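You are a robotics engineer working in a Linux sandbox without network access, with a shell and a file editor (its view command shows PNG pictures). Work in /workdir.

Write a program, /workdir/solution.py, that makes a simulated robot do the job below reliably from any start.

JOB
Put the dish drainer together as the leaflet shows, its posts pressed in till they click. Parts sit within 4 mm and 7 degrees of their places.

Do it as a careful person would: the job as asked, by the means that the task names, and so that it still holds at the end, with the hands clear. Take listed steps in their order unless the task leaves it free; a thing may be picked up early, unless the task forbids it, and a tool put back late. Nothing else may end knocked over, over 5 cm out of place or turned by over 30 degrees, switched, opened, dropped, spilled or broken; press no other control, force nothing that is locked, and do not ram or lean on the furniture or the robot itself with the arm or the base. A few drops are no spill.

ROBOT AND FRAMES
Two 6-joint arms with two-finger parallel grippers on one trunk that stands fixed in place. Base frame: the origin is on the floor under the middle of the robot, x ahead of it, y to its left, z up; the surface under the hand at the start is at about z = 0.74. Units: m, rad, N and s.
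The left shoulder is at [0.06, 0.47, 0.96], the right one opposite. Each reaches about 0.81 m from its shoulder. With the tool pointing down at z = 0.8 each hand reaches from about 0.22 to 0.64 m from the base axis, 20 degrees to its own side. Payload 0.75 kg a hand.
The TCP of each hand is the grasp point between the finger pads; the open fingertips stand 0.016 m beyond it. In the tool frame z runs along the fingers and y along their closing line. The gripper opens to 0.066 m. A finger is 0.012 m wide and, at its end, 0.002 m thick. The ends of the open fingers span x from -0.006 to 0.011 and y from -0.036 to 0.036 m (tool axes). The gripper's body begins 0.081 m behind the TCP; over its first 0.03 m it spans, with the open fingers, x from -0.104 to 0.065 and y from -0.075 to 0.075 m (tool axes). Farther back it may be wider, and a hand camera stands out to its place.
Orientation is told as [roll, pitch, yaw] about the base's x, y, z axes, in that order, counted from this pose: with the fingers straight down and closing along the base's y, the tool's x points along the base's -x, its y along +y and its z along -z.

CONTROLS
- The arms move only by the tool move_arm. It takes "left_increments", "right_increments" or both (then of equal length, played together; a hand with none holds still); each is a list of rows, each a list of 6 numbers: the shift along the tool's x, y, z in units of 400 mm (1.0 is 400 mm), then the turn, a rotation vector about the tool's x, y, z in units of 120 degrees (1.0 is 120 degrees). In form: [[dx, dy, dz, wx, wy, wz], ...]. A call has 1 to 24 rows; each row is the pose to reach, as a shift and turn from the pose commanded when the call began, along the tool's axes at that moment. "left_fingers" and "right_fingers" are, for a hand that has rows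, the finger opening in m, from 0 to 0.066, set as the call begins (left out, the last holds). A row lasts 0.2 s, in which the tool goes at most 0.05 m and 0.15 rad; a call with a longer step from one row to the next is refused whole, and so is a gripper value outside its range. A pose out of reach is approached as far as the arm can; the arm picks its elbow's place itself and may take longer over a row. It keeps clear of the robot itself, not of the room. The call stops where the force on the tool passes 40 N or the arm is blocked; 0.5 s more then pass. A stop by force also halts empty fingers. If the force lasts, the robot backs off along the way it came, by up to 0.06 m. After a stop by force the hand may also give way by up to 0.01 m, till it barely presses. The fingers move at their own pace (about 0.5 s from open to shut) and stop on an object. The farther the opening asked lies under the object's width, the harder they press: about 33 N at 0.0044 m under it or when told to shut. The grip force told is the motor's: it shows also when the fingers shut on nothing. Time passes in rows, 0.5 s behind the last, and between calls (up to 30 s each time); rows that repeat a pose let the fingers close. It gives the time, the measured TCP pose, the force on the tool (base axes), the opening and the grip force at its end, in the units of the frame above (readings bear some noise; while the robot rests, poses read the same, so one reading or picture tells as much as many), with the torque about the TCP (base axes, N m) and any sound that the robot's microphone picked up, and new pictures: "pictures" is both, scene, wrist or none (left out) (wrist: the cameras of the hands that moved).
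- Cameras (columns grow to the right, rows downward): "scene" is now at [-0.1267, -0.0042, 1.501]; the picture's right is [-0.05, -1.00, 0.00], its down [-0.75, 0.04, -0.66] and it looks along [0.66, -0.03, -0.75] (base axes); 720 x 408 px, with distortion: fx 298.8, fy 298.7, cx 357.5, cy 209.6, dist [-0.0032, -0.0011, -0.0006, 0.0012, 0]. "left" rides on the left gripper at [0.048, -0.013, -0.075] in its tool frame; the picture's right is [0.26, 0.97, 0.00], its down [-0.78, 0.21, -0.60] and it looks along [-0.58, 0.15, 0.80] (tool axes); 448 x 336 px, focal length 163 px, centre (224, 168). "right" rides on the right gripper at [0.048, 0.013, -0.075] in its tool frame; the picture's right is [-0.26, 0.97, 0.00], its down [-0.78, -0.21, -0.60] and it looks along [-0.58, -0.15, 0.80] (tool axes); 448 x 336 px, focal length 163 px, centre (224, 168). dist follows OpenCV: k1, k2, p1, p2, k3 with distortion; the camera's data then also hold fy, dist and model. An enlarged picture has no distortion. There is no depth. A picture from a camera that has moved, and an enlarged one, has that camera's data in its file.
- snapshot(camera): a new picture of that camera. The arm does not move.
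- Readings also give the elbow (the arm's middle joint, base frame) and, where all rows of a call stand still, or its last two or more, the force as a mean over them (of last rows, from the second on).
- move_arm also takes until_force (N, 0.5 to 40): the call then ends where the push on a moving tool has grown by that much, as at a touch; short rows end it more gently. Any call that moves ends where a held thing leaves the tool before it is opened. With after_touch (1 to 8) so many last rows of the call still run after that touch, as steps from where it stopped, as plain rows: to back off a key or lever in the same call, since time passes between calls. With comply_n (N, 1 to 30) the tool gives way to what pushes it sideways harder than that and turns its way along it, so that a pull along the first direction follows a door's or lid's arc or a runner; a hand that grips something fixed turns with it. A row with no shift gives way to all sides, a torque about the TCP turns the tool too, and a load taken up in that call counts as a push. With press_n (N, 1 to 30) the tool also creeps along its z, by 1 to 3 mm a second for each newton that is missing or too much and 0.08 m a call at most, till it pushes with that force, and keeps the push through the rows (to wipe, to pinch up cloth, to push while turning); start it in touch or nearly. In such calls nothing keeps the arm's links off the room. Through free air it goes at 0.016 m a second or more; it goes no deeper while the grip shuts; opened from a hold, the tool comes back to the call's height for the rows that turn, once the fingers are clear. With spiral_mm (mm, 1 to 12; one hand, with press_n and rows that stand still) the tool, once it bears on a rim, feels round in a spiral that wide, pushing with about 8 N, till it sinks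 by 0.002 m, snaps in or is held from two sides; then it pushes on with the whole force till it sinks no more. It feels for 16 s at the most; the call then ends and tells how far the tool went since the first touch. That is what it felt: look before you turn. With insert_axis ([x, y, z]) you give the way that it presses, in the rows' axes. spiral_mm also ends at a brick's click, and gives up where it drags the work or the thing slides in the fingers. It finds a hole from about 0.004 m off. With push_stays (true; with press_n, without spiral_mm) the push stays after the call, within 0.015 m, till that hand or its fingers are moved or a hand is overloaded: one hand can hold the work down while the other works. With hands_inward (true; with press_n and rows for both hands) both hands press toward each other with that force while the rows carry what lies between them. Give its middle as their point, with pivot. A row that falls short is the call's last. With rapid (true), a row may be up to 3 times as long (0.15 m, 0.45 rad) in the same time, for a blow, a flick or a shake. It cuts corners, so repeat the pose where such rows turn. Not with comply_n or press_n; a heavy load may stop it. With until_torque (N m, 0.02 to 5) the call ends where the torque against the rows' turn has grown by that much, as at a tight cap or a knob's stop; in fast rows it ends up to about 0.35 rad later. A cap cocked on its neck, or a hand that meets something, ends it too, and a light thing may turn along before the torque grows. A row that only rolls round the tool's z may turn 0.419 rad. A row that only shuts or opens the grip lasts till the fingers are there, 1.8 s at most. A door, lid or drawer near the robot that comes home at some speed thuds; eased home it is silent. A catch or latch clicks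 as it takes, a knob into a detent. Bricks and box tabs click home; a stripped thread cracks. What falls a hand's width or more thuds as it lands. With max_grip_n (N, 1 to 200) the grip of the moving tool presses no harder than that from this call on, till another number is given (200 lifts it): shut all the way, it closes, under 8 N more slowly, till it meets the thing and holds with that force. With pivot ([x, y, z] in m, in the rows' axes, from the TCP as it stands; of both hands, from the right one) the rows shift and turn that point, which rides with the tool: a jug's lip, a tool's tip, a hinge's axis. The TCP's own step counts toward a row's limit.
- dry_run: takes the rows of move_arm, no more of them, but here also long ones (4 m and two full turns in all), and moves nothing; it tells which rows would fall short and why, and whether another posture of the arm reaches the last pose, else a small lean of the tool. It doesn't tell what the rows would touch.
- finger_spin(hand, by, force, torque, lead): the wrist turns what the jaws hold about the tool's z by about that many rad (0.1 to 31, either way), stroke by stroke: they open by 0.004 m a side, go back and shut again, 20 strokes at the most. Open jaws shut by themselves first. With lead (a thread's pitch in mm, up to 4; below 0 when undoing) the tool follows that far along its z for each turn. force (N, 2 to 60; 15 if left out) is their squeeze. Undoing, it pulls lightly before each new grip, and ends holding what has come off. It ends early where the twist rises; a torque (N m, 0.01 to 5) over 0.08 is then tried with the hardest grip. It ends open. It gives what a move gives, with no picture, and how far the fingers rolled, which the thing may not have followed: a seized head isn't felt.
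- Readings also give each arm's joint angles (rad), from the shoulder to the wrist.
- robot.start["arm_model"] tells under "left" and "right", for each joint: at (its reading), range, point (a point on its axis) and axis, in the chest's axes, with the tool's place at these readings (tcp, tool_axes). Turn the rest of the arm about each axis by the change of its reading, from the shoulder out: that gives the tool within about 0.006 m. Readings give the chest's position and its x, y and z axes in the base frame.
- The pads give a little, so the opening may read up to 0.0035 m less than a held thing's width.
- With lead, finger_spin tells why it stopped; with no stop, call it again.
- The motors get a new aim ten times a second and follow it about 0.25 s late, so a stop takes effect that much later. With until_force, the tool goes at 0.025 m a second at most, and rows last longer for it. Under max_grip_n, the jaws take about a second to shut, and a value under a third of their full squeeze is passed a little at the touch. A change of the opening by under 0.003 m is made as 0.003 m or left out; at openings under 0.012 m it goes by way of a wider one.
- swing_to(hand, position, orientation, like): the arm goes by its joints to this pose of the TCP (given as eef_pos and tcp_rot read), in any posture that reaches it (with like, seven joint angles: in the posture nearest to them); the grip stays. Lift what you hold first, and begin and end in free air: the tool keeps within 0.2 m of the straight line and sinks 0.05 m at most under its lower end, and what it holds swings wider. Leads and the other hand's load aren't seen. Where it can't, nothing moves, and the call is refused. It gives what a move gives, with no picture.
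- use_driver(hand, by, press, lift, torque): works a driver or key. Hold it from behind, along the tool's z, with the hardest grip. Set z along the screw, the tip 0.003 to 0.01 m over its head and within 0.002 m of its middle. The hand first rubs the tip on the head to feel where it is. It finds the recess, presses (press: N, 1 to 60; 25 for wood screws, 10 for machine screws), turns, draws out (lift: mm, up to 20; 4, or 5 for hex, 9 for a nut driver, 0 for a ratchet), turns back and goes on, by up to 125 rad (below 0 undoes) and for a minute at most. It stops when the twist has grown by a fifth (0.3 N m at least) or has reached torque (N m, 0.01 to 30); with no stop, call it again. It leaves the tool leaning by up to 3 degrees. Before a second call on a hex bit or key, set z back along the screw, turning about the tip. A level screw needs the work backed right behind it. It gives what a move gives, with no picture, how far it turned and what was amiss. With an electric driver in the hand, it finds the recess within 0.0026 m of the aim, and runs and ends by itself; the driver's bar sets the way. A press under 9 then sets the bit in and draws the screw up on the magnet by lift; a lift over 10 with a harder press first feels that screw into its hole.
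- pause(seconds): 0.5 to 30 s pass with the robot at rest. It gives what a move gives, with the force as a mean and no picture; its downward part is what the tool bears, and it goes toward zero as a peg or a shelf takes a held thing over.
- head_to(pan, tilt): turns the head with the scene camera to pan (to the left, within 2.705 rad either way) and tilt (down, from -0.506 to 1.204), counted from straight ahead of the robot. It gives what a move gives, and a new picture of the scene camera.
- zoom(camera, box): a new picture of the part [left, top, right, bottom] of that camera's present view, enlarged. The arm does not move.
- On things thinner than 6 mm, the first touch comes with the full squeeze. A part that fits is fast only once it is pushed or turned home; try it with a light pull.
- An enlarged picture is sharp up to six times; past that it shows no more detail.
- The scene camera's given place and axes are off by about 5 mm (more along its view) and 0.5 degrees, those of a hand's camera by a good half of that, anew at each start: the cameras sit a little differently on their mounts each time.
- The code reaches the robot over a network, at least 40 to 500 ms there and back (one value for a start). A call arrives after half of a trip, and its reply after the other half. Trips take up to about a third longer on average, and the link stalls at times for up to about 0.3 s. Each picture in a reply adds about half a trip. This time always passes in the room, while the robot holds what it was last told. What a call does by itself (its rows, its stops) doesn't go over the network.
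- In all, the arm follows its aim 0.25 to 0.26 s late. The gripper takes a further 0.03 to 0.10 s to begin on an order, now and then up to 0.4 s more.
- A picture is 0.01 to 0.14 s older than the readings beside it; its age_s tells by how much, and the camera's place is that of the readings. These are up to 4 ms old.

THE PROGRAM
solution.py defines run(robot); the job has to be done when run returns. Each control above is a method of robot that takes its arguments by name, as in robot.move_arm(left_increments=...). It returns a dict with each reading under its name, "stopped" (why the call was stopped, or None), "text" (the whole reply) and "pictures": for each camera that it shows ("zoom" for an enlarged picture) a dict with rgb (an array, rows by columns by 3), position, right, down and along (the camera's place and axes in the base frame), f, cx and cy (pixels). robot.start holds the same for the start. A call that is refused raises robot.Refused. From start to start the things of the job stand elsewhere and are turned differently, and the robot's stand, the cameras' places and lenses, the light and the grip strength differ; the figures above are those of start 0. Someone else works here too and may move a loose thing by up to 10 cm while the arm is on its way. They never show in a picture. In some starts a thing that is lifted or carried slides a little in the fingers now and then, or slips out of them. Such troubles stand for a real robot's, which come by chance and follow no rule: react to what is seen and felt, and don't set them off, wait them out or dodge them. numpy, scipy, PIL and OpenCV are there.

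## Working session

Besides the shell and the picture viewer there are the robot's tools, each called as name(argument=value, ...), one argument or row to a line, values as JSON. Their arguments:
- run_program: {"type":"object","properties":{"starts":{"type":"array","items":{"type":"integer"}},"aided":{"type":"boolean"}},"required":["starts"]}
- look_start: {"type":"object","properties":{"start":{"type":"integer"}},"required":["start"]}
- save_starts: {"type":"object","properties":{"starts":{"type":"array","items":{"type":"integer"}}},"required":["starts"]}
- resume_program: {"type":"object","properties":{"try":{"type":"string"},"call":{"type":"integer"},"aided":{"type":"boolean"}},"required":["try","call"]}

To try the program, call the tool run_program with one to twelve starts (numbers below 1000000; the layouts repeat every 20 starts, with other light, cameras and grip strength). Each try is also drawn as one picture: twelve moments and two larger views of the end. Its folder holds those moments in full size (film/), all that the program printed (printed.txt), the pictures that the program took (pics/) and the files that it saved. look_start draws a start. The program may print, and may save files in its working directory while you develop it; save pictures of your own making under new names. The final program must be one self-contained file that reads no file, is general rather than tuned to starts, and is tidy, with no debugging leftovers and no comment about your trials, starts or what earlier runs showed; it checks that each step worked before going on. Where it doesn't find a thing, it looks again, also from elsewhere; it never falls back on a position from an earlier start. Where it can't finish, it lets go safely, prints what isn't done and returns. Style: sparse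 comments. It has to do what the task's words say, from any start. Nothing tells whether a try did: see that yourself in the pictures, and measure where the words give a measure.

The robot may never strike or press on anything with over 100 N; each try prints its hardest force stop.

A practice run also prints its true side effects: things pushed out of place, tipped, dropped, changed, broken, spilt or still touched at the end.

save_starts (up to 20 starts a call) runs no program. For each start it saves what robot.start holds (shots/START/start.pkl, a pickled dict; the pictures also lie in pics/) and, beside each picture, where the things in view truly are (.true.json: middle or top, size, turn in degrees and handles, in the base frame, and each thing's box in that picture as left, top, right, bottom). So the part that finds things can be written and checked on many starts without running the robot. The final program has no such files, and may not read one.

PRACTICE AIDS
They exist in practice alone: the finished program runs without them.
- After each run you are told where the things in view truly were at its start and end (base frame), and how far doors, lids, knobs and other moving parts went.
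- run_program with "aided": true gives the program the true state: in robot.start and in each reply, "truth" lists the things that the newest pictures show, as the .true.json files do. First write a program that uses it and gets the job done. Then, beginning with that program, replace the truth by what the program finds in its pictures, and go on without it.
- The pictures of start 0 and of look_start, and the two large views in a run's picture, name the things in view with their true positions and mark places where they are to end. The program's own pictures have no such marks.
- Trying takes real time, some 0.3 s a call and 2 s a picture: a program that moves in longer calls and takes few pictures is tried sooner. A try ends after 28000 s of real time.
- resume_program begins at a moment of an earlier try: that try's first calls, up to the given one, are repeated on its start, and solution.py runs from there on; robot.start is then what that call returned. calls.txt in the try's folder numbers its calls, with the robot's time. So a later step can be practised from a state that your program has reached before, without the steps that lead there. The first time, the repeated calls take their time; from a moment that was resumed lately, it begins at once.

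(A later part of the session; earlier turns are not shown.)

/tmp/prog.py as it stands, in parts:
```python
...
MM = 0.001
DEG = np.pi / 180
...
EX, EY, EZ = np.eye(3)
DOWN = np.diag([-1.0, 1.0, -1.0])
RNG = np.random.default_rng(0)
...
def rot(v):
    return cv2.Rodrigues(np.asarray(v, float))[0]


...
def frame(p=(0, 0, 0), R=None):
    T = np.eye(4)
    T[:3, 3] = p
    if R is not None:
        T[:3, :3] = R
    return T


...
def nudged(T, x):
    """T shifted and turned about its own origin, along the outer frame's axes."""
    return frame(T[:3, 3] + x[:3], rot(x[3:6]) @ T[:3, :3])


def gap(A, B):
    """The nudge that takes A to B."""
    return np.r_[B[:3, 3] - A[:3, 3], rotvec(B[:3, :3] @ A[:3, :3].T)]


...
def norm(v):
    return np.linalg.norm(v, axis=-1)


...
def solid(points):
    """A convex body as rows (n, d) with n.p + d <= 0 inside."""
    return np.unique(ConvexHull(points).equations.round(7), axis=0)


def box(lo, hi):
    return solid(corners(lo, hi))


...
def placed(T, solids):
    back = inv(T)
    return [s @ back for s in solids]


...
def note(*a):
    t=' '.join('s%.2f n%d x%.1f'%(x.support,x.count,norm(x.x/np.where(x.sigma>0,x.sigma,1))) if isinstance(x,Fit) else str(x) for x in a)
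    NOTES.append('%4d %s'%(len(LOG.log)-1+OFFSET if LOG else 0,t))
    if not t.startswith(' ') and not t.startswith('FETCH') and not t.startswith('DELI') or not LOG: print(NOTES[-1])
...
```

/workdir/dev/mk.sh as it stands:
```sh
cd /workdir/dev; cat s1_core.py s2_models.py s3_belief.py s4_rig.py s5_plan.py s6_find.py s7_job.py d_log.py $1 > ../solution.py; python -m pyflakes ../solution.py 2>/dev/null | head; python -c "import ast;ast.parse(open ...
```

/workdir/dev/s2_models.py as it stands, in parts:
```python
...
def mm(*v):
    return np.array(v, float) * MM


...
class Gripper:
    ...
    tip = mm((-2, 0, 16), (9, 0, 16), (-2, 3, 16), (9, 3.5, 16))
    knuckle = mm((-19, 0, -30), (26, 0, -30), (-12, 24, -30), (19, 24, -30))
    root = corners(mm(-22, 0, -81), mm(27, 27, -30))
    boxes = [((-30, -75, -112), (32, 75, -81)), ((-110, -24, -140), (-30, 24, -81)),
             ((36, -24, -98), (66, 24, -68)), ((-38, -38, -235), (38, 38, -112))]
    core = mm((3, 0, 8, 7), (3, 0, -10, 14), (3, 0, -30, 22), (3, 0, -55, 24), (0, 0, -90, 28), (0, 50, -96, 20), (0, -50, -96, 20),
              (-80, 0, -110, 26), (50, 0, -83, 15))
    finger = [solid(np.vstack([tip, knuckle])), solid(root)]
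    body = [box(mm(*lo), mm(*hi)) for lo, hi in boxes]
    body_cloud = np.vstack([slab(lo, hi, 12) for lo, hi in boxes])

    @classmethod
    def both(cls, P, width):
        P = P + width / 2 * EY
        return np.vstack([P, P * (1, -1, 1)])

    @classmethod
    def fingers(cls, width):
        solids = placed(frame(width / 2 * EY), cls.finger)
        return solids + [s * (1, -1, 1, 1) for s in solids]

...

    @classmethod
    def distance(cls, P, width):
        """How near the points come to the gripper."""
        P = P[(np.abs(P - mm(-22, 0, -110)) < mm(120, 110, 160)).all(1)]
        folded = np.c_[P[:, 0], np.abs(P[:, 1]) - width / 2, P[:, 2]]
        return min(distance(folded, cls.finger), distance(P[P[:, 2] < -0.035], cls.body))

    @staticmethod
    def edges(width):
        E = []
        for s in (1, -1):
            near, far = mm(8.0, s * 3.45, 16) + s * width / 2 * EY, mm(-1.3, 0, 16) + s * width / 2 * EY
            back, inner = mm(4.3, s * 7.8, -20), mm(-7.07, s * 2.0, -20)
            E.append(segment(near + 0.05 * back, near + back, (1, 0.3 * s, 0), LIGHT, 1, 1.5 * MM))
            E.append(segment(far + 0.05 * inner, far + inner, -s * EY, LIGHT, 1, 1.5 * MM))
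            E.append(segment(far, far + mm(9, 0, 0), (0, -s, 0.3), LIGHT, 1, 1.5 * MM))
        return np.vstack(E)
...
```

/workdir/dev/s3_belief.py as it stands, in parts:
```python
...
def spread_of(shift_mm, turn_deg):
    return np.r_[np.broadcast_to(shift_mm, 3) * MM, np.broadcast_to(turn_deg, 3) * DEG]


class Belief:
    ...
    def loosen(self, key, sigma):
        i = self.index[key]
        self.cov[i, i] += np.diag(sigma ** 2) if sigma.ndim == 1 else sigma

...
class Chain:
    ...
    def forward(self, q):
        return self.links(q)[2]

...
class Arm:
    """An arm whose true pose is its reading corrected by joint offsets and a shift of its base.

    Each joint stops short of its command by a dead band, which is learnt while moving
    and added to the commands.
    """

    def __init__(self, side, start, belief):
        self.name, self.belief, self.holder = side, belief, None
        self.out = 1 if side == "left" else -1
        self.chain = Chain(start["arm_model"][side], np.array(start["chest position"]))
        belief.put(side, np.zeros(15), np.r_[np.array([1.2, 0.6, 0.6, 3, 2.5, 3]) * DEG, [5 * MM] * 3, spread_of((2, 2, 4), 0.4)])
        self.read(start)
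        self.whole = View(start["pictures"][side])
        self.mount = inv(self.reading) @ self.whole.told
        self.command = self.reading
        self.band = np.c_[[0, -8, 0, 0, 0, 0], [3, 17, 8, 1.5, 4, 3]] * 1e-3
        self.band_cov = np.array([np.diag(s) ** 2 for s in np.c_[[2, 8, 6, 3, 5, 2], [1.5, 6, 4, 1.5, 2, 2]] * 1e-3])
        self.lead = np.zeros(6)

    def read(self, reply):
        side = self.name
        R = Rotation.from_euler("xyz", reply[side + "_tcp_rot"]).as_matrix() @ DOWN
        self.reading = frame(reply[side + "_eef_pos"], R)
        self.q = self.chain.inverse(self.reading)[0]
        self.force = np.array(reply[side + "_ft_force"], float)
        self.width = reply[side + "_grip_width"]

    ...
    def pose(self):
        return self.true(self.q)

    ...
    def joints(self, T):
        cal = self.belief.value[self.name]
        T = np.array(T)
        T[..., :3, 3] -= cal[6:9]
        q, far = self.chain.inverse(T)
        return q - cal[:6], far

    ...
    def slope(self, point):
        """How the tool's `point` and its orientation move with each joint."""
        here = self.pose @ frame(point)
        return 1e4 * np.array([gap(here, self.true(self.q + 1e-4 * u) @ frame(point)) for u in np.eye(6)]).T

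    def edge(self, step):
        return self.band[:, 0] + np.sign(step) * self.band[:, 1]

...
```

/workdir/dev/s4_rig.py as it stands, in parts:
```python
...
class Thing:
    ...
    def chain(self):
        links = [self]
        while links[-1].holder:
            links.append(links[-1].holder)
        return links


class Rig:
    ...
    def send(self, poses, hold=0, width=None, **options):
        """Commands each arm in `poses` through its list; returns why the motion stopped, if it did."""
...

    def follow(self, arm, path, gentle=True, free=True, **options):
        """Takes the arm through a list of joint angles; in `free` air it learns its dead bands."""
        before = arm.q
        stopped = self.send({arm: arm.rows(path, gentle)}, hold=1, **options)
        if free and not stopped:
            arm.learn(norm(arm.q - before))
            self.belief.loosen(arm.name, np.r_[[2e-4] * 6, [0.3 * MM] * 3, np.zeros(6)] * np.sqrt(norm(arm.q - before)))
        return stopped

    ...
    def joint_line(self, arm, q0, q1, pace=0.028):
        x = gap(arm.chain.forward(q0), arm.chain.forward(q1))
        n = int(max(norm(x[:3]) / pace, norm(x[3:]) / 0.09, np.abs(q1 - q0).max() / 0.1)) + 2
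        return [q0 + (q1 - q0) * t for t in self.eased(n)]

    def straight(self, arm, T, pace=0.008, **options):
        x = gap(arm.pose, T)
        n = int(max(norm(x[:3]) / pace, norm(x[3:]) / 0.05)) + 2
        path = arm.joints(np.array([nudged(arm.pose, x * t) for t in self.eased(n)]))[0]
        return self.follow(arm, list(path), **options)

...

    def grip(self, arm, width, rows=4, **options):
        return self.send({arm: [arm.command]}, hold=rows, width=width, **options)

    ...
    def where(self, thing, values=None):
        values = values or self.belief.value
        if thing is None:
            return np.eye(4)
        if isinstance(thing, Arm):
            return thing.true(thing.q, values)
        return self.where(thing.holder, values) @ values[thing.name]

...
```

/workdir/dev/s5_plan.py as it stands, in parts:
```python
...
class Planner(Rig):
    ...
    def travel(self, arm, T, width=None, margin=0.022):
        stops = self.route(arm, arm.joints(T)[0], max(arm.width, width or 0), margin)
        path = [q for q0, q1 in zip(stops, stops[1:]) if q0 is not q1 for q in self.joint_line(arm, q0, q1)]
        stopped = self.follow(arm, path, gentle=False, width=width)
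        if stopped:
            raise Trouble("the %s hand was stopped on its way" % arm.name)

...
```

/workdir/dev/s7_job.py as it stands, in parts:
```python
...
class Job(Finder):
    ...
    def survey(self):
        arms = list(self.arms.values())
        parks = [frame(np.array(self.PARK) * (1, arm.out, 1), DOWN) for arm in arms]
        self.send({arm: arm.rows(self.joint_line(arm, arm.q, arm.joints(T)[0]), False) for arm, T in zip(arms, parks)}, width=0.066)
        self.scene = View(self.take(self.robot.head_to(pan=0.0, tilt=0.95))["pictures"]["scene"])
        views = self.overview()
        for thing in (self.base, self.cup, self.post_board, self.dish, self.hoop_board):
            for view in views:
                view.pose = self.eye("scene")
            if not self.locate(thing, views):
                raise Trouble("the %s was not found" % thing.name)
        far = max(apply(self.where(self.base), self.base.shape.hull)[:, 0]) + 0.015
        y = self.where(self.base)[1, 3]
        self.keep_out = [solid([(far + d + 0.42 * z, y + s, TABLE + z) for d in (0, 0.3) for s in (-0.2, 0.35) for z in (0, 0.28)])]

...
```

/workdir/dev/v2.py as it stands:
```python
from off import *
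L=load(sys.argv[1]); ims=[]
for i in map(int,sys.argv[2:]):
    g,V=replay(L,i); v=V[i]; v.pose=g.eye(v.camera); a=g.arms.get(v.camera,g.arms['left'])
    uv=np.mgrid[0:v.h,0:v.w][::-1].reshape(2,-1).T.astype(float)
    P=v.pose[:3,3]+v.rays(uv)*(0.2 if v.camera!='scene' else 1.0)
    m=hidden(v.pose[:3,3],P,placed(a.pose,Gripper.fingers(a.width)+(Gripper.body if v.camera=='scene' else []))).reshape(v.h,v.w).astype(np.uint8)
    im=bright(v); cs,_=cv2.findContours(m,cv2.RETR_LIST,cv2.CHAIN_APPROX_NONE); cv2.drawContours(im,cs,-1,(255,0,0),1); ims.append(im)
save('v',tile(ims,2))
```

View /workdir/pics/v.png

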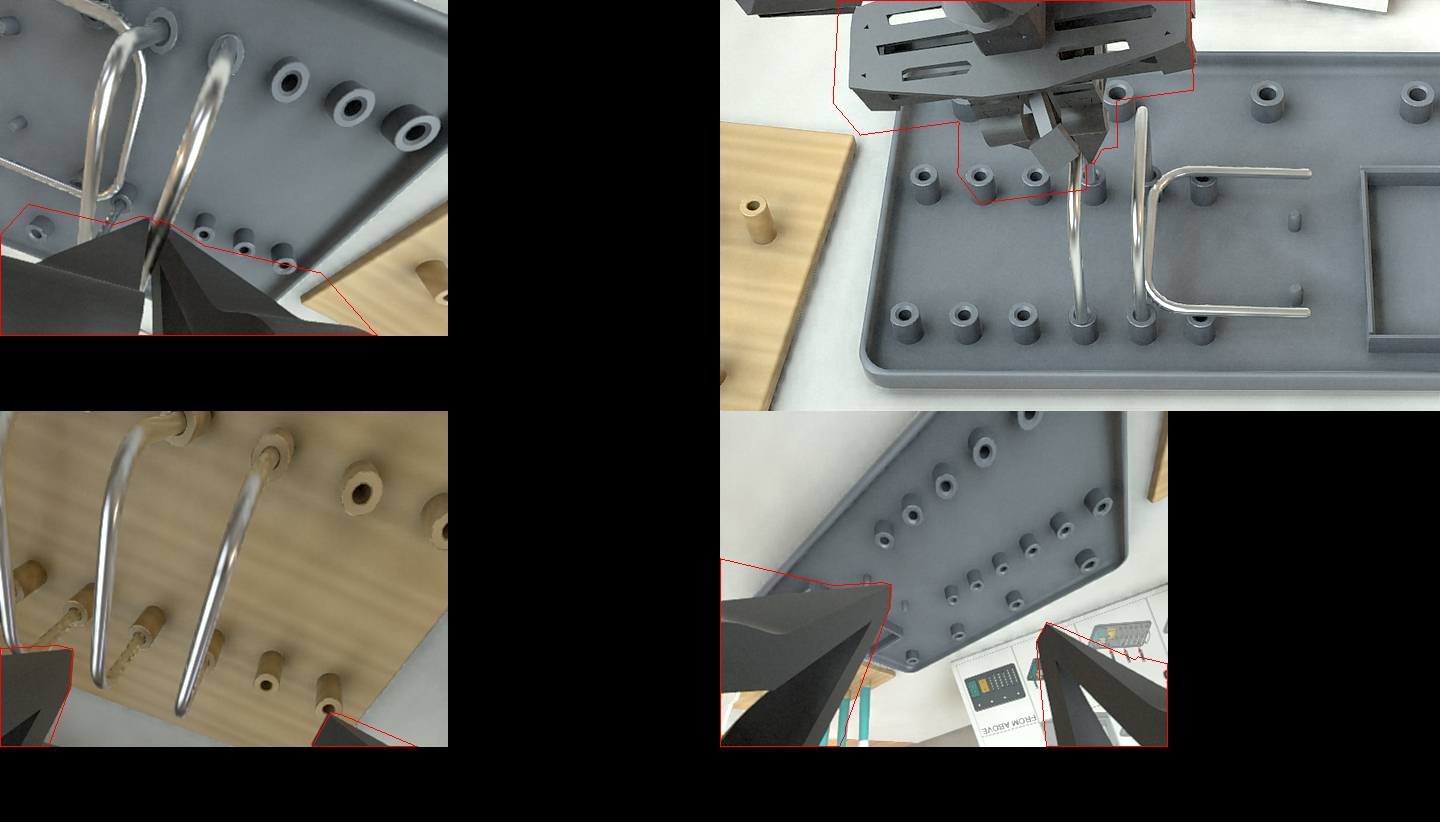

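```bash
cd /workdir/dev; mkdir -p old/v3; cp s?_*.py old/v3/; python - <<'EOF'
s=open('s3_belief.py').read()
a=s.index('    def edge(self, step):')
s=s[:a]+'''    def taken_up(self, step):
        """The lead of the commands with the slack against `step` taken up."""
        return np.where(step > 4e-4, np.maximum(self.lead, self.SLACK[1]), np.where(step < -4e-4, np.minimum(self.lead, self.SLACK[0]), self.lead))

    def rows(self, path):
        """The poses to command so that the joints go through `path`."""
        poses, at = [self.command], self.q
        self.lead = np.clip(self.lead, *(1.5 * self.SLACK))
        for q in path:
            self.lead = self.taken_up(q - at)
            poses += self.bridge(poses[-1], self.chain.forward(q + self.lead))
            at = q
        return poses[1:]

    @staticmethod
    def bridge(A, B):
        x = gap(A, B)
        n = int(max(norm(x[:3]) / 0.048, norm(x[3:]) / 0.145)) + 1
        return [nudged(A, x * k / n) for k in range(1, n + 1)]

    def step_for(self, wish, point, fine):
        """The joint step that moves the tool's `point` by `wish`; a fine one leaves waist and elbow alone, since each joint adds its jerks."""
        scale = spread_of((0.3, 0.3, 0.6), (3, 3, 0.4)) if fine else spread_of(0.5, 0.4)
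        freedom = np.array([0.3, 10, 0.1, 20, 20, 20] if fine else [50, 50, 50, 50, 50, 50]) * 1e-3
        J = self.slope(point) / scale[:, None]
        return np.linalg.solve(J.T @ J + np.diag(freedom ** -2), J.T @ (wish / scale))
'''
s=s.replace('''    Each joint stops short of its command by a dead band, which is learnt while moving
    and added to the commands.
    """
''','''    A joint starts only when its command leads it by some slack, which is added to the commands.
    """
    SLACK = np.array([[-1, -18, -4, -1, -4, -2], [1, 7, 4, 1, 1, 2]]) * 1e-3
''')
a=s.index('        self.band = '); b=s.index('        self.lead = np.zeros(6)')
s=s[:a]+s[b:]
open('s3_belief.py','w').write(s)
s=open('s4_rig.py').read()
a=s.index('    def follow('); b=s.index('    @staticmethod\n    def eased')
s=s[:a]+'''    def follow(self, arm, path, **options):
        """Takes the arm through a list of joint angles."""
        before = arm.q
        stopped = self.send({arm: arm.rows(path)}, hold=1, **options)
        self.belief.loosen(arm.name, np.r_[[2e-4] * 6, [0.3 * MM] * 3, np.zeros(6)] * np.sqrt(norm(arm.q - before)))
        return stopped

'''+s[b:]
a=s.index('    def straight('); b=s.index('    def grip(')
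s=s[:a]+'''    def nudge(self, arm, wish, point, fine=False, **options):
        """One small step; what the joints lag behind stays in the command, so repeated steps add up."""
        step = arm.step_for(wish, point, fine)
        lead = arm.taken_up(step)
        if fine:
            lead[[0, 2]] = np.clip(lead, *(0.5 * arm.SLACK))[[0, 2]]
        n = 2 + int(norm(wish[:3]) / 0.003)
        poses = [arm.command]
        for t in np.arange(1, n + 1) / n:
            poses += arm.bridge(poses[-1], arm.chain.forward(arm.q + lead + t * step))
        return self.send({arm: poses[1:]}, **options)

'''+s[b:]
open('s4_rig.py','w').write(s)
s=open('s5_plan.py').read()
s=s.replace('gentle=False, ','')
open('s5_plan.py','w').write(s)
s=open('s7_job.py').read()
s=s.replace('arm.joints(T)[0]), False)','arm.joints(T)[0]))')
open('s7_job.py','w').write(s)
s=open('s2_models.py').read()
s=s.replace('''    body = [box(''','''    shade = solid(mm((-1.3, 0, 16), (8, 0, 16), (8, 3.4, 16), (-1.3, 2, 16), (24, 33, -60), (24, 0, -60), (-28, 0, -60), (-20, 30, -60)))
    body = [box(''')
s=s.replace('''        solids = placed(frame(width / 2 * EY), cls.finger)''','''        """What the fingers hide from a camera."""
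        solids = placed(frame(width / 2 * EY), [cls.shade])''')
open('s2_models.py','w').write(s)
EOF
python v2.py 010 113 114 97 20
cat > x3.py <<'EOF'

def main(job):
    a=job.arms['left']; r=job.arms['right']
    job.follow(r,job.joint_line(r,r.q,r.joints(frame((.32,-.55,1.02),DOWN))[0]))
    for p,lean,yaw in (((.40,.03,.97),(-.25,-.2),0),((.42,.2,.97),(0,0),1.),((.56,.1,.97),(-.4,-.65),-1.5)):
        R=rot((*lean,0))@rot((0,0,yaw))@DOWN
        T=frame(p,R); foot=R.T@mm(0,0,-85)
        job.follow(a,job.joint_line(a,a.q,a.joints(T)[0]))
        for rep in range(2):
            G=nudged(T@frame(foot),np.r_[RNG.normal(size=2)*.004,-.018,RNG.normal(size=3)*.03])
            def miss(): return gap(a.pose@frame(foot),G)
            for k in range(5):
                m=miss(); m[2]+=.016; note(' coarse',m[:3]/MM,m[3:]/DEG,a.lead*1e3)
                if norm(m[:3])<.003 and norm(m[3:])<.7*DEG: break
                job.nudge(a,m*min(.8,.006/norm(m[:3])),foot)
            for k in range(30):
                m=miss(); h=-m[2]; off=norm(m[:2])+.045*abs(m[5])
                note(' fine %5.1f off %.1f'%(h/MM,off/MM),m[:2]/MM,m[3:]/DEG,a.lead*1e3,a.force)
                if h<-.003: break
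                w=m*.6; w[3:5]=0; w[2]=-(.002 if h>.006 else .001) if off<.0008+.25*max(h-.002,0) or h<0 else 0
                job.nudge(a,w,foot,True)
            for k in range(4):
                m=miss(); m[2]+=.016; note(' up',m[:3]/MM,m[3:]/DEG,a.lead*1e3)
                if norm(m[:3])<.003: break
                job.nudge(a,m*min(.9,.008/norm(m[:3])),foot)
EOF
sh mk.sh x3.py
```

```text
(no output)
```

run_program(
  starts=[3],
  aided=true,
)

```text
start 3: the program ran to its end; ended at 158 s after 140 calls; force stops 0; side effects: none; picture: runs/012_start3/film.png
truly, at the start (base frame, m): drainer base middle [0.372, 0.004, 0.753], turned -91.0 degrees; plate hoop middle [0.386, 0.421, 0.794], turned -96.0 degrees; plate hoop middle [0.382, 0.386, 0.794], turned -96.0 degrees; plate hoop middle [0.378, 0.35, 0.794], turned -96.0 degrees; plate hoop middle [0.374, 0.314, 0.794], turned -96.0 degrees; plate hoop middle [0.37, 0.278, 0.794], turned -96.0 degrees; plate hoop middle [0.366, 0.242, 0.794], turned -96.0 degrees; teal cutlery cup middle [0.318, -0.397, 0.79], turned -19.0 degrees; cup divider middle [0.357, -0.219, 0.8], turned -93.0 degrees; cup divider middle [0.305, -0.217, 0.8], turned -93.0 degrees; yellow sponge dish middle [0.354, -0.304, 0.763], turned -93.0 degrees; teal glass post middle [0.462, -0.226, 0.807], turned -93.0 degrees; teal glass post middle [0.46, -0.282, 0.807], turned -93.0 degrees; teal glass post middle [0.457, -0.338, 0.807], turned -93.0 degrees; teal glass post middle [0.455, -0.394, 0.807], turned -93.0 degrees; hoop board middle [0.376, 0.332, 0.758], turned -96.0 degrees
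truly, at the end (base frame, m): drainer base middle [0.372, 0.004, 0.753], turned -91.0 degrees; plate hoop middle [0.386, 0.421, 0.794], turned -96.0 degrees; plate hoop middle [0.382, 0.386, 0.794], turned -96.0 degrees; plate hoop middle [0.378, 0.35, 0.794], turned -96.0 degrees; plate hoop middle [0.374, 0.314, 0.794], turned -96.0 degrees; plate hoop middle [0.37, 0.278, 0.794], turned -96.0 degrees; plate hoop middle [0.366, 0.242, 0.794], turned -96.0 degrees; teal cutlery cup middle [0.318, -0.397, 0.79], turned -19.0 degrees; cup divider middle [0.357, -0.219, 0.8], turned -93.0 degrees; cup divider middle [0.305, -0.217, 0.8], turned -93.0 degrees; yellow sponge dish middle [0.354, -0.304, 0.763], turned -93.0 degrees; teal glass post middle [0.462, -0.226, 0.807], turned -93.0 degrees; teal glass post middle [0.46, -0.282, 0.807], turned -93.0 degrees; teal glass post middle [0.457, -0.338, 0.807], turned -93.0 degrees; teal glass post middle [0.455, -0.394, 0.807], turned -93.0 degrees; drainer leaflet middle [0.622, -0.118, 0.873], turned -92.0 degrees
 140 cpu 1 calls 141
```

```bash
cd /workdir; cut -c6-130 runs/012*/notes.txt | python -c "
import sys,re
for l in sys.stdin: print(re.sub(r'(\d+\.\d)\d',r'\1',re.sub(r' +',' ',l)).rstrip())" | head -150
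```

```text
 coarse [ 0.4 -4.0 -0.1 ] [ 0.5 0.2 -1.1] [ 1.3 9.5 -13.2 7.0 -4.1 -3.4]
 coarse [ 0.2 -1.2 -0.3] [ 0.3 0.1 -0.3] [ 2.0 12.4 -17.1 6. 3.1 -3.8]
 fine 16.3 off 1.5 [ 0.2 -1.2] [ 0.3 0.1 -0.3] [ 2.0 12.4 -17.1 6. 3.1 -3.8] [-3.7 5.7 -1.4]
 fine 13.2 off 0.8 [ 0.0 -0.7] [ 0.3 0.1 -0.1] [ 0.5 12.8 -6.6 6.4 0.5 -3.8 ] [ 0.7 -0.2 0.6]
 fine 9.0 off 0.9 [ 0.0 -0.8] [ 0.0 -0.0 0.0] [ 0.7 8.9 -1.9 6.9 -4.4 -1.8] [-2.7 2.8 -0.2]
 fine 8.2 off 0.3 [-0.1 -0.2] [ 0.0 -0.0 0.0] [ 0.0 10. -0.0 8.1 -6.2 -2.1] [-1.6 1.7 1.3]
 fine 7.4 off 1.1 [-0.8 0.6] [ 0.1 0.0 -0.0] [ 0.0 12.7 -1.9 9.0 -1.2 -3.5] [0.2 0.1 1.6]
 fine 2.0 off 2.6 [ 1.4 -2.1] [-0.6 -0.5 0.0] [-0.1 7.8 -2.5 9.5 -7.3 -3.0] [-4.1 5.4 -0.9]
 fine 2.4 off 1.5 [ 0.7 -1.1] [-0.4 -0.4 -0.0] [ -0.2 7.8 -0.3 10.1 -10.6 -4.6] [-3.1 3. -0.1]
 fine 0.9 off 1.5 [ 0.7 -1.2] [-0.6 -0.4 0.0] [ -0.6 5.8 -1.2 11.4 -12.0 -4.2] [-3.3 4.1 -1. ]
 fine 1.7 off 2.1 [-0.7 1.8] [ 0.0 -0.1 -0.0] [-0.6 5.5 0.3 9.8 -4.6 -6.0] [-1.1 1.3 -0.2]
 fine 1.3 off 1.1 [-0.6 -0.4] [-0.4 -0.1 0.3] [ 0.0 -18.4 0.2 1.0 -1.5 1. ] [ 0.3 -0.6 -1.7]
 fine 1.4 off 3.0 [-2.5 -0.8] [-0.6 0.2 0.3 ] [ -0.2 -18.9 0.8 10.0 1.1 3.0] [ 1.2 -2. 0.5]
 fine 2.0 off 2.5 [-0.6 -2.2 ] [-0.7 -0.1 -0.2] [ -0.6 -17.1 0.8 14.7 -5.6 -4.8] [-0.7 1.6 -1.2]
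 fine 2.6 off 1.0 [-0.2 -0.7] [-0.6 -0.1 -0.2] [ -1.8 -17.6 3.6 17.5 -8.3 -8.2] [ 0.2 -1.5 -0.3]
 fine 2.6 off 0.7 [-0.2 0.4] [-0.3 -0.1 -0.1] [ -0.6 -18.1 2.3 16.6 -5.9 -9.4] [ 2.1 -1.3 0. ]
 fine 2.5 off 2.6 [1.6 1.6] [-0.2 -0.4 0.3] [-0.6 9.0 1.3 7.5 1.4 0.0] [ 0.4 -0.9 1.7]
 fine 1.6 off 0.2 [0.1 0.0] [-0.4 -0.2 0.0] [ 0.1 7.8 0.6 0.8 1.8 -0.2] [ 0.7 -0.4 1.4]
 fine 1.1 off 2.1 [-2.0 0.1] [-0.4 0.2 -0.0] [-0.4 9.3 -1.7 8.5 3.1 -0.5] [ 0.1 -1.5 1.5]
 fine 0.1 off 0.4 [-0.0 -0.3] [-0.6 -0.2 -0.0] [ 0.0 7.4 -1.0 5.7 0.0 -1.4] [-3.1 3.8 -1. ]
 fine -1.7 off 0.8 [ 0.4 -0.6 ] [-0.7 -0.4 -0.0] [-0.0 5.7 -0.5 5.9 -6.2 -3.0] [-3.1 5.1 -1.2]
 fine -2.2 off 0.7 [ 0.4 -0.5 ] [-0.7 -0.4 -0.0] [-0.2 8.3 -1.2 6.0 -7.3 -3.8] [-2.4 1.6 0. ]
 fine -3.7 off 0.7 [ 0.2 -0.5] [-0.8 -0.5 -0.0] [ 0.4 6.2 1.2 5.4 -10.5 -4.1] [-3.3 4.7 0.4]
 up [ 0.2 -0.5 19.7] [-0.8 -0.5 -0.0] [ 0.4 6.2 1.2 5.4 -10.5 -4.1]
 up [ 0.7 -1.6 16.7] [-1.1 -0.6 -0.0] [ -0.0 -28.7 -0.2 7.6 -4.8 -5.4]
 up [ 0.4 -1.5 10.1] [-0.9 -0.4 0. ] [ -0.6 -34.3 1.9 10.3 -5.8 -5.4]
 up [-0.7 0.2 1.4] [-0.1 0.1 0.1] [ -1.0 -33.5 4.3 11.2 -2.5 -3.5]
 coarse [0.2 6.0 1.4] [ 0.4 -1.2 -1.1] [ -1.0 -33.5 4.3 11.2 -2.5 -3.5]
 coarse [-2. 1.3 -2.0] [-0.0 -0.1 -0.4] [ 1.6 -36.4 16.5 3.8 -12.1 -7.2]
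 coarse [-1.4 -0.1 -0.1] [0.0 0.3 0.1] [ 1.8 -31.6 6.5 7.1 -0.9 -3.4]
 fine 16.2 off 1.5 [-1.4 -0.1] [0.0 0.3 0.1] [ 1.8 -31.6 6.5 7.1 -0.9 -3.4] [ 5. -5. 0.4]
 fine 13.5 off 1.5 [ 1.0 -0.9] [-0.2 -0.1 0.0] [-0.3 7.6 -0.4 6.0 -2.5 1.6] [-2.5 3.1 -0.1]
 fine 12.0 off 1.4 [-0.5 -1.1] [-0.4 0.1 0.1 ] [-0.5 8.7 -0.8 4.3 -4. 2.0] [-2.7 3.2 0.3]
 fine 10.3 off 1.9 [-1.6 -0.5] [-0.3 0.2 0.1] [ 0.1 9.4 -1.8 7.3 -0.2 4.4] [0. 1.2 1.1]
 fine 8.3 off 1.5 [-1.1 -0.3] [-0.4 0.0 -0.3] [-1.0 9.3 -2.0 12.6 0.6 -5.5] [-0.5 1. 1.1]
 fine 5.2 off 1.0 [0.9 0.1] [-0.6 -0.4 -0.0] [-1.3 5.7 1.1 8.8 -4.1 -2.6 ] [-1.8 3.3 1. ]
 fine 5.0 off 0.7 [-0.5 -0.2] [-0.7 -0.1 0.0] [-0.6 9.0 -0.1 2.8 -2.2 -1.8] [-1.5 1.8 1. ]
 fine 4.3 off 1.4 [-1.2 0.4] [-0.6 -0.0 0.1] [-0.0 8.7 0.6 3.4 0.9 3.5] [ 1. -1.2 1.3]
 fine 4.0 off 1.5 [-1.3 0.4] [-0.6 -0.0 0.1] [0.1 8.0 0.2 4.8 4.2 4.4] [-0.2 -1.1 1.1]
 fine 1.7 off 3.3 [ 1.2 -2.7] [-1.3 -0.6 -0.3] [-0.7 6.0 -1.6 8.7 -5.1 -4.5] [-2.2 4.6 -0.6]
 fine 0.6 off 2.0 [ 0.3 -1.8] [-1.2 -0.4 -0.1] [-0.7 5.0 -1.6 11.1 -6.3 -4.3] [-2.7 4. -0.1]
 fine 0.2 off 1.1 [-0.6 -0.7] [-1.2 -0.4 -0.1] [ -0.2 -0.5 6.8 12.9 -12.7 -5.3] [-4.2 5.7 -0.8]
 fine 0.8 off 2.4 [-1.4 1.9] [-0.7 -0.2 -0.0] [-0.1 -1.1 3.5 11.5 -5.2 -4.6] [-2.9 3.1 -0.7]
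 fine 0.8 off 2.4 [-0.9 2.0] [-0.7 -0.3 -0.1] [ -0.8 -18.4 1.9 11.7 5.6 -7.9] [ 2. -1.9 -1.1]
 fine 0.3 off 1.8 [-1.5 -0.4] [-1.2 -0.2 0.2] [ 0.1 -18.4 0.4 3.1 6.2 -1.9] [ 2.9 -4.5 -0.6]
 fine -0.1 off 2.3 [ 0.6 -2.0] [-1.6 -0.6 0.1] [ -0.9 -18.9 1.5 5.5 -3. 1.9] [ 0. -0.3 -1.3]
 fine -0.5 off 1.1 [-0.3 -0.8] [-1.3 -0.4 -0.2] [-0.4 9.3 -1.1 8.0 -0.3 -4.8] [0. 0.9 1.5]
 fine -2.8 off 1.5 [ 0.0 -1.4] [-1.6 -0.5 -0.0] [-1.0 6.6 -0.1 11.1 -7.8 -4.4] [-2.4 3.5 -0.3]
 fine -5.0 off 1.4 [-0. -1.3] [-1.7 -0.6 -0.0] [-0.5 5.8 -1.8 13.0 -7.4 -5.4] [-4.1 4.1 -0.7]
 up [-0. -1.3 20.9] [-1.7 -0.6 -0.0] [-0.5 5.8 -1.8 13.0 -7.4 -5.4]
 up [ 1.8 -1.9 20.5] [-1.8 -1.1 -0.0] [ -1.2 -33.7 8.3 10.4 -5.9 -4.7]
 up [ 1.4 -0.7 13.7] [-1.2 -0.7 -0.1] [ -2.6 -36.6 9.2 11.7 -5.4 -8.4 ]
 up [ 1.2 -1.0 4.2] [-0.6 -0.3 0.3] [ -2.4 -33.8 10.5 9.8 -10.9 0.6 ]
 coarse [-3.4 2.4 -3. ] [-3.8 0.0 -1.6] [ -5.7 -27.1 9.5 4.0 4.4 6.2]
 coarse [-1.4 -0.2 -1.3 ] [-1.2 -0.1 -0.8 ] [ -5.2 -31.1 17.4 6.7 -11.9 -7.7]
 coarse [-0.3 -0.1 -0.9] [-0.0 -0. -0.0] [ -2.3 -27.1 13.2 2.2 -8.1 -1.8]
 fine 16.9 off 0.4 [-0.3 -0.1] [-0.0 -0. -0.0] [ -2.3 -27.1 13.2 2.2 -8.1 -1.8] [ 4.9 -3.6 0.1]
 fine 15.5 off 1.0 [-0.8 0.3] [ 0.0 0.1 -0.1 ] [-0.6 11. -2.2 2.8 -1.2 -2.9] [-2.9 1.9 0.7]
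 fine 13.9 off 1.5 [-1.2 0.7] [ 0.0 0.0 -0.0] [-0.7 10.5 -0.2 3.3 2.7 -4.0] [-1.4 0.7 1.9]
 fine 10.4 off 0.8 [ 0.6 -0.3] [-0.3 -0.5 0.1] [-0.8 7.9 -1.5 3.4 0.5 -1.7 ] [-1.8 0.9 0.6]
 fine 10.2 off 1.5 [-1.0 0.9] [-0.1 -0.1 0.0] [-0.8 11.7 -1.3 3.2 0.6 2.7 ] [-0.9 0.7 0.7]
 fine 9.0 off 1.4 [-1.3 0.2] [-0.3 -0.2 0.1 ] [-0.0 13.9 -2.2 0.5 3.6 3.8] [0.3 0.2 1.4]
 fine 5.8 off 0.6 [-0.2 -0.3] [-0.6 -0.6 -0.2] [-0.4 10.8 -1.1 2.4 1.8 -1.5 ] [-1.2 0.7 0.4]
 fine 3.8 off 0.6 [-0.2 -0.2] [-0.7 -0.8 -0.2] [-0.5 8.6 -1.2 3.3 -3.0 -5.0] [-3.6 2.2 -1. ]
 fine 3.6 off 0.6 [-0.3 -0.1] [-0.7 -0.8 -0.2] [-0.5 10.2 -0.9 4.1 -4.2 -7.7] [-3.9 2.2 -0.4]
 fine 4.1 off 2.3 [-2.0 1.0] [-0.4 -0.5 0. ] [ 0.2 12.1 0.7 3.6 0.7 -4.4] [-0.5 2.1 1. ]
 fine 1.7 off 1.0 [ 0.6 -0.3] [-0.9 -1.2 0.2] [-0.0 5.9 2.4 3.3 -4.9 -0.1] [-2. 1.2 0.6]
 fine 1.7 off 0.9 [ 0.5 -0.3] [-0.9 -1.2 0.2] [ 0.0 5.6 2.4 3.1 -6.6 4.7 ] [-1.3 1.8 -0.8]
 fine 1.8 off 0.9 [-0.6 0.2] [-0.7 -1.0 -0.2] [ 0.4 5.4 2.5 3.2 -3.9 -1.4] [ 0.6 -0.3 1.4]
 fine 1.7 off 0.8 [-0.4 0.3] [-0.7 -1.0 -0.2] [-0.0 5.7 1.2 3.5 2.9 -4.7] [-1.9 1.2 0.6]
 fine 1.7 off 0.8 [-0.2 0.6] [-0.6 -1.1 0.1] [0.4 8.7 1.5 1.2 3.2 0.9] [-0.8 0.5 0. ]
 fine 1.4 off 1.0 [ 0.3 -0.7] [-1. -1.2 0.1] [-0.1 9.1 0.2 2.2 1.2 2.1] [-2.2 1. 0. ]
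 fine 0.3 off 1.2 [ 0.7 -0.8] [-1.1 -1.4 0.1] [-0.5 4.6 3.5 3.2 -9.2 3.0] [-3.6 3.1 -1.2]
 fine 0.4 off 1.1 [ 0.6 -0.7] [-1.1 -1.4 0.1] [ -0.5 4.3 2.9 3.9 -11.9 4.4] [-2.3 1.7 0.9]
 fine 0.5 off 1.3 [-0.3 1.1] [-0.7 -1.2 -0.1] [-0.2 4.1 2.4 0.3 -7.8 2.1] [-2. 0.6 0.9]
 fine 0.8 off 1.0 [ 0.7 -0.5] [-1.1 -1.5 -0.1 ] [ 0.1 3.9 3.4 -0.5 -5.3 -2.8] [-3. 2.2 0. ]
 fine 0.8 off 0.8 [ 0.5 -0.4] [-1.1 -1.5 -0.1 ] [ 0.2 3.1 3.1 -0.4 -7.6 -3.8] [-3.1 1.4 -0.3]
 fine 0.9 off 0.3 [-0.1 0.2] [-1. -1.4 -0.0] [-0.0 8.9 2.7 -0.3 -7.3 -4.2] [-2.1 2.5 0.5]
 fine 0.1 off 1.6 [-1.1 1.1] [-0.9 -1.2 -0.0] [-0.4 8.7 2.8 -0.6 -3. -4.0] [-0.3 0.4 1.2]
 fine -0.3 off 1.6 [-1.4 0.5 ] [-1.0 -1.2 0.0] [-0.7 7.8 1.9 1.4 4.2 -3.8] [-1. 0.8 0.3]
 fine -2.5 off 1.9 [ 1. -1.5] [-1.5 -1.8 0.0] [-0.4 5.5 1.4 3.4 -2.3 -3.4] [-4. 2.6 -1.1]
 fine -3.4 off 2.0 [ 0.9 -1.6] [-1.6 -1.9 0.1 ] [-0.2 6.6 2.3 4.9 -8.6 -2.8] [-3.3 2.4 -0.7]
 up [ 0.9 -1.6 19.3] [-1.6 -1.9 0.1 ] [-0.2 6.6 2.3 4.9 -8.6 -2.8]
 up [ 0.9 -0.5 16.0] [-1.3 -1.7 0.0] [ -1.3 -33.4 11.6 4.7 -13.4 -3.6]
 up [-1.8 1.6 5.2] [-0.2 -0.3 0.1] [ -1.2 -30.2 16.2 3.7 -9.1 -2.1]
 up [0.8 0.1 0.7] [ 0.0 -0.1 -0.0] [ -1.5 -28.1 12.3 1.9 -8.0 0.5 ]
 coarse [ 0.4 -2.2 0.7] [3.4 1. 3.8] [ -1.5 -28.1 12.3 1.9 -8.0 0.5 ]
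 coarse [ 0.3 -2.9 -0.5] [1.0 0.8 0.8] [ 3.9 19.0 -20.2 0.2 11.7 6.1]
 coarse [ 0.0 -0.4 -0.2] [ 0.0 -0.0 0.3] [ 3.7 11.9 -8.9 -0.8 0.7 7.8]
 fine 16.2 off 0.7 [ 0.0 -0.4] [ 0.0 -0.0 0.3] [ 3.7 11.9 -8.9 -0.8 0.7 7.8] [-4.3 2.9 -0.9]
 fine 14.6 off 0.1 [-0.0 -0.0] [-0.0 -0.2 0.0] [-0.0 11.2 0.3 1.4 -5.9 6.1] [-2.5 1.5 0.5]
 fine 13.8 off 2.4 [-1.8 1.5] [0.2 0.0 0.0] [ 0.3 14.1 -0.1 0.2 2.0 7.4] [-0.2 0.4 1.7]
 fine 10.7 off 1.5 [-1.2 0.8] [-0.0 -0.2 -0.0] [ 0.0 11.5 -0.0 1.0 4.5 4.8] [-2. 1.8 0.6]
 fine 8.0 off 0.6 [ 0.2 -0.3] [-0.4 -0.7 -0.2 ] [-0.2 9.5 0.4 1.9 1.1 -5.1] [-2.4 2. -1.1]
 fine 5.2 off 1.1 [ 0.7 -0.6] [-0.6 -1.0 -0.1] [ 0.1 7.1 1.2 1.6 -7.1 -6.5] [-4.5 2.9 -0.5]
 fine 5.0 off 1.0 [-0.8 0.4] [-0.3 -0.8 0.0] [ 0.8 9.6 0.2 0.6 -2.0 -2.4] [-1.5 0.6 1.1]
 fine 4.2 off 0.9 [-0.8 -0.0] [-0.6 -0.7 0.0] [-0.9 9.8 0.6 4.6 1.5 0.5] [-1.9 2.2 0.6]
 fine 3.9 off 0.8 [-0.7 0.0] [-0.6 -0.7 0.0] [-0.8 11.8 -0.1 5.7 3.1 2.3] [-0.9 0.9 1.3]
 fine 1.7 off 1.0 [0.6 0.7] [-0.6 -1.2 0.0] [0.1 8.3 0.6 0.7 2.1 4. ] [-1.4 0.6 0.3]
 fine 1.1 off 1.1 [ 1.0 -0.0] [-0.7 -1.3 0.0] [ 0.5 7.8 -0.6 -2.3 0.8 4.9] [-2.7 2.5 -0.1]
 fine 1.0 off 0.6 [0.1 0.5] [-0.6 -1.2 0.0] [ 0.4 6.8 0.8 -3.3 -3.4 5.4] [-1.8 0.7 0.8]
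 fine 0.4 off 1.6 [-1.1 1.0] [-0.5 -1.0 -0.0] [ 1.0 8.1 0.5 -4.1 1.6 5.6] [-1. 0.9 0.3]
 fine -1.4 off 0.5 [-0.3 -0.2] [-0.9 -1.2 -0.1] [-0.3 4.4 -0.3 -1.2 2.1 1.0] [-3.8 4.6 0. ]
 fine -1.8 off 2.3 [-1.8 1.0] [-0.6 -1.0 -0.1] [ 0.4 7.1 1.9 0.2 0.4 -2.8] [-0.8 0.2 0.3]
 fine -2.1 off 2.2 [-2.0 0.6] [-0.8 -1. -0.0] [-0.5 9.3 1.0 4.6 5.3 -4.3] [-2.7 1.6 -0.4]
 fine -2.9 off 0.9 [ 0.0 -0.8] [-1.1 -1.4 -0.0] [-0. 9.6 0.7 5.1 1.0 -4.6] [-1.9 1.7 -0.6]
 fine -3.1 off 0.3 [ 0.0 -0.2] [-1. -1.5 -0.0] [ 0.1 11.6 0.3 4.6 -4.0 -5.0] [0. 0.1 2.2]
 up [ 0.0 -0.2 19.1] [-1. -1.5 -0.0] [ 0.1 11.6 0.3 4.6 -4.0 -5.0]
 up [ 0.5 -0.8 13.4] [-1.0 -1.1 0.2] [ -0.2 -25.1 7.0 2. -3.2 -2.6]
 up [ 1.9 -1.5 5.3] [-0.6 -0.7 0.2 ] [ -0.5 -24.3 6.0 2.0 -5.2 3.6]
 up [ 1.0 -0.6 2.9] [-0.3 -0.3 -0.3] [ -2.2 -29.2 5.1 3.6 -5.9 -3.9]
 coarse [-0.7 2.6 -1.4] [-1.8 0.6 1.6] [ 1.9 7.0 -3.3 6.2 -12.2 0.7]
 coarse [-2.2 3.8 0.2] [-0.1 0.1 0.6] [ -1.0 -28.1 17.0 -4.6 -10.0 12.8]
 coarse [ 0.8 -0.0 6.2] [-0.3 -0.3 0.0] [ -2.5 -34.3 9.2 4.1 -4.3 3.4]
 coarse [ 1.4 -0.5 2.1] [-0.3 -0.3 0.0] [ -3.5 -35.0 -2.7 4.4 -6.2 -0.8]
 fine 13.8 off 1.6 [ 1.4 -0.5] [-0.3 -0.3 0.0] [ -3.5 -35.0 -2.7 4.4 -6.2 -0.8] [-0.5 0.4 -2.2]
 fine 9.6 off 1.5 [ 1.3 -0.5] [-0.6 -0.4 0.1] [-1.3 3.4 -1.0 -0.1 -9.7 2.8] [-4.2 3.2 0.7]
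 fine 7.2 off 0.6 [ 0.4 -0.0] [-0.6 -0.4 0.2] [-0.0 5.9 -0.7 -4.5 -8.6 7.7] [-3.5 2.8 0.2]
 fine 5.5 off 0.9 [-0.1 0.6] [-0.6 -0.3 0.2] [-0.8 6.6 -0.6 -3.1 -5.6 7.7] [-3.1 1.8 1.2]
 fine 4.5 off 0.8 [-0.7 -0.0] [-0.6 -0.4 -0.1] [0.1 6.0 0.6 0.5 0.9 0.9] [-2.5 3. 0.8]
 fine 0.9 off 2.2 [ 0.4 -2.1] [-1.3 -0.9 -0.0] [ 0.3 2.7 4.0 4.9 -10.2 -0.6] [-4.9 3.6 -0.5]
 fine -0.6 off 1.4 [ 0.0 -1.3] [-1.3 -0.9 -0.0] [ -0.4 3.5 4.1 11. -12.8 -5.3] [-1.9 1.2 0.5]
 fine -0.5 off 0.8 [-0.3 0.4] [-1.0 -0.8 -0.2] [ -2.3 7.3 3.6 17.3 -11.9 -14.9] [-1.4 1. 1. ]
 fine -1.2 off 2.2 [1.0 1.7] [-0.9 -0.9 0.2] [-0.8 9.2 -1.0 4.5 5.1 -2.7 ] [ 0.3 -0.3 1.2]
 fine -3.9 off 1.7 [ 1.4 -0.3] [-1.5 -1.1 0.2] [-0.3 7.3 -0.0 -2.8 -1.6 5.6] [-1.2 2.1 0.6]
 up [ 1.4 -0.3 19.8] [-1.5 -1.1 0.2] [-0.3 7.3 -0.0 -2.8 -1.6 5.6]
 up [ 2.0 -1.2 19.7] [-1.7 -1.2 0.2] [ -2.6 -32.0 7.7 6.4 -10.3 -1.7]
 up [ 1.6 0.2 13.9] [-1.0 -0.9 0.1] [ -3.9 -36.8 9.3 5.4 -9.3 -3.0]
 up [0.1 1.2 4.0] [-0.2 -0.3 0.2] [ -2.9 -36.4 13.9 -4.9 -9.9 7.9]
 coarse [ 1.5 -8.2 -0.0] [-0.3 -1.3 -1.0] [ -3.5 -33.3 9.1 -4.6 -6.3 7.9]
 coarse [ 0.6 -5.2 3.7] [-0.7 -0.6 -0.3 ] [ 2.4 3.5 5.8 2.8 -9.0 -2.7]
 coarse [ 1.3 -0.3 0.4] [-0.1 -0.5 0.0] [ 2.3 -18.7 0.7 -8.7 -17.0 10.6 ]
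 fine 15.5 off 1.4 [ 1.3 -0.3 ] [-0.1 -0.5 0.0] [ 2.3 -18.7 0.7 -8.7 -17.0 10.6 ] [-1.1 1.4 -2.2]
 fine 13.8 off 1.6 [-1.5 -0.2] [-0.2 0.0 -0.0] [ -0.1 5.7 0.4 6.6 -10.0 -0.7] [-3.5 3.3 0.6]
 fine 11.4 off 0.4 [-0.2 -0.2] [-0.3 -0.2 -0.0] [-0.5 6.7 0. 7.5 0.1 -2.7] [-2.1 2.1 -0.9]
 fine 8.6 off 0.4 [-0.0 -0.4 ] [-0.5 -0.5 -0.0] [-0.4 5.1 1.7 8.0 -6.9 -2.7] [-4. 3.8 0.2]
 fine 8.0 off 1.0 [-0.8 0.4] [-0.3 -0.3 -0.0] [-0.2 8.4 1.3 7.8 -2.3 -2.7] [-1.7 2.2 0.9]
 fine 4.0 off 1.8 [1.7 0.5] [-0.5 -1.1 -0.0] [-0.9 6.0 2.6 -0.5 -5.8 0.2] [-3.3 2.6 -0.2]
 fine 3.2 off 1.9 [1.8 0.1] [-0.5 -1.2 -0.0] [-0.0 6.7 1.8 -7.9 -9.5 4.5] [-2.9 2.4 0.4]
 fine 4.0 off 1.1 [-1.0 0.1] [-0.6 -0.5 0.0] [ 0.5 6.4 2.6 -2.5 -4.0 3.7] [-2.2 1.7 0.1]
 fine 2.7 off 0.6 [-0.4 0.0] [-0.6 -0.6 -0.1 ] [-0.4 7.3 -0.4 8.1 4.0 -4.3] [-1.5 1.7 0.5]
 fine 2.4 off 0.5 [-0.4 -0.1] [-0.7 -0.6 -0.1 ] [-1.0 8.3 -0.2 12.9 3.3 -8.0] [-1.1 0.9 1.9]
 fine 2.3 off 0.3 [-0.2 0.0] [-0.7 -0.8 -0.0] [ 0.1 8.4 3.0 8.4 -0.4 -3.5] [-0.7 -0.2 1. ]
 fine -0.1 off 0.5 [-0.1 -0.3] [-0.8 -0.8 -0.1] [ -0.4 7.3 -0.9 15.0 2.8 -10.4] [-2. 1.1 1. ]
 fine -3.1 off 0.8 [ 0.4 -0.6] [-1.0 -1.1 -0.0] [-0. 4.0 0.2 12.1 -7.0 -6.9] [-4.5 2.7 0. ]
 up [ 0.4 -0.6 19.0] [-1.0 -1.1 -0.0] [-0. 4.0 0.2 12.1 -7.0 -6.9]
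 up [ 2.2 -2. 19.8] [-1.4 -1.6 -0.0] [ 0.1 -32.6 8.5 8.2 -10.5 -2.7]
 up [ 1.2 -0.5 12.2] [-0.7 -1.0 -0.0] [ -0.1 -34.8 11.3 7.7 -11.2 -4.3]
 up [ 0.2 -0.0 5.0] [-0.2 -0.4 -0.1] [ -0.2 -36.0 10.3 9.8 -8.4 -8.3]
cpu 1 calls 141
```

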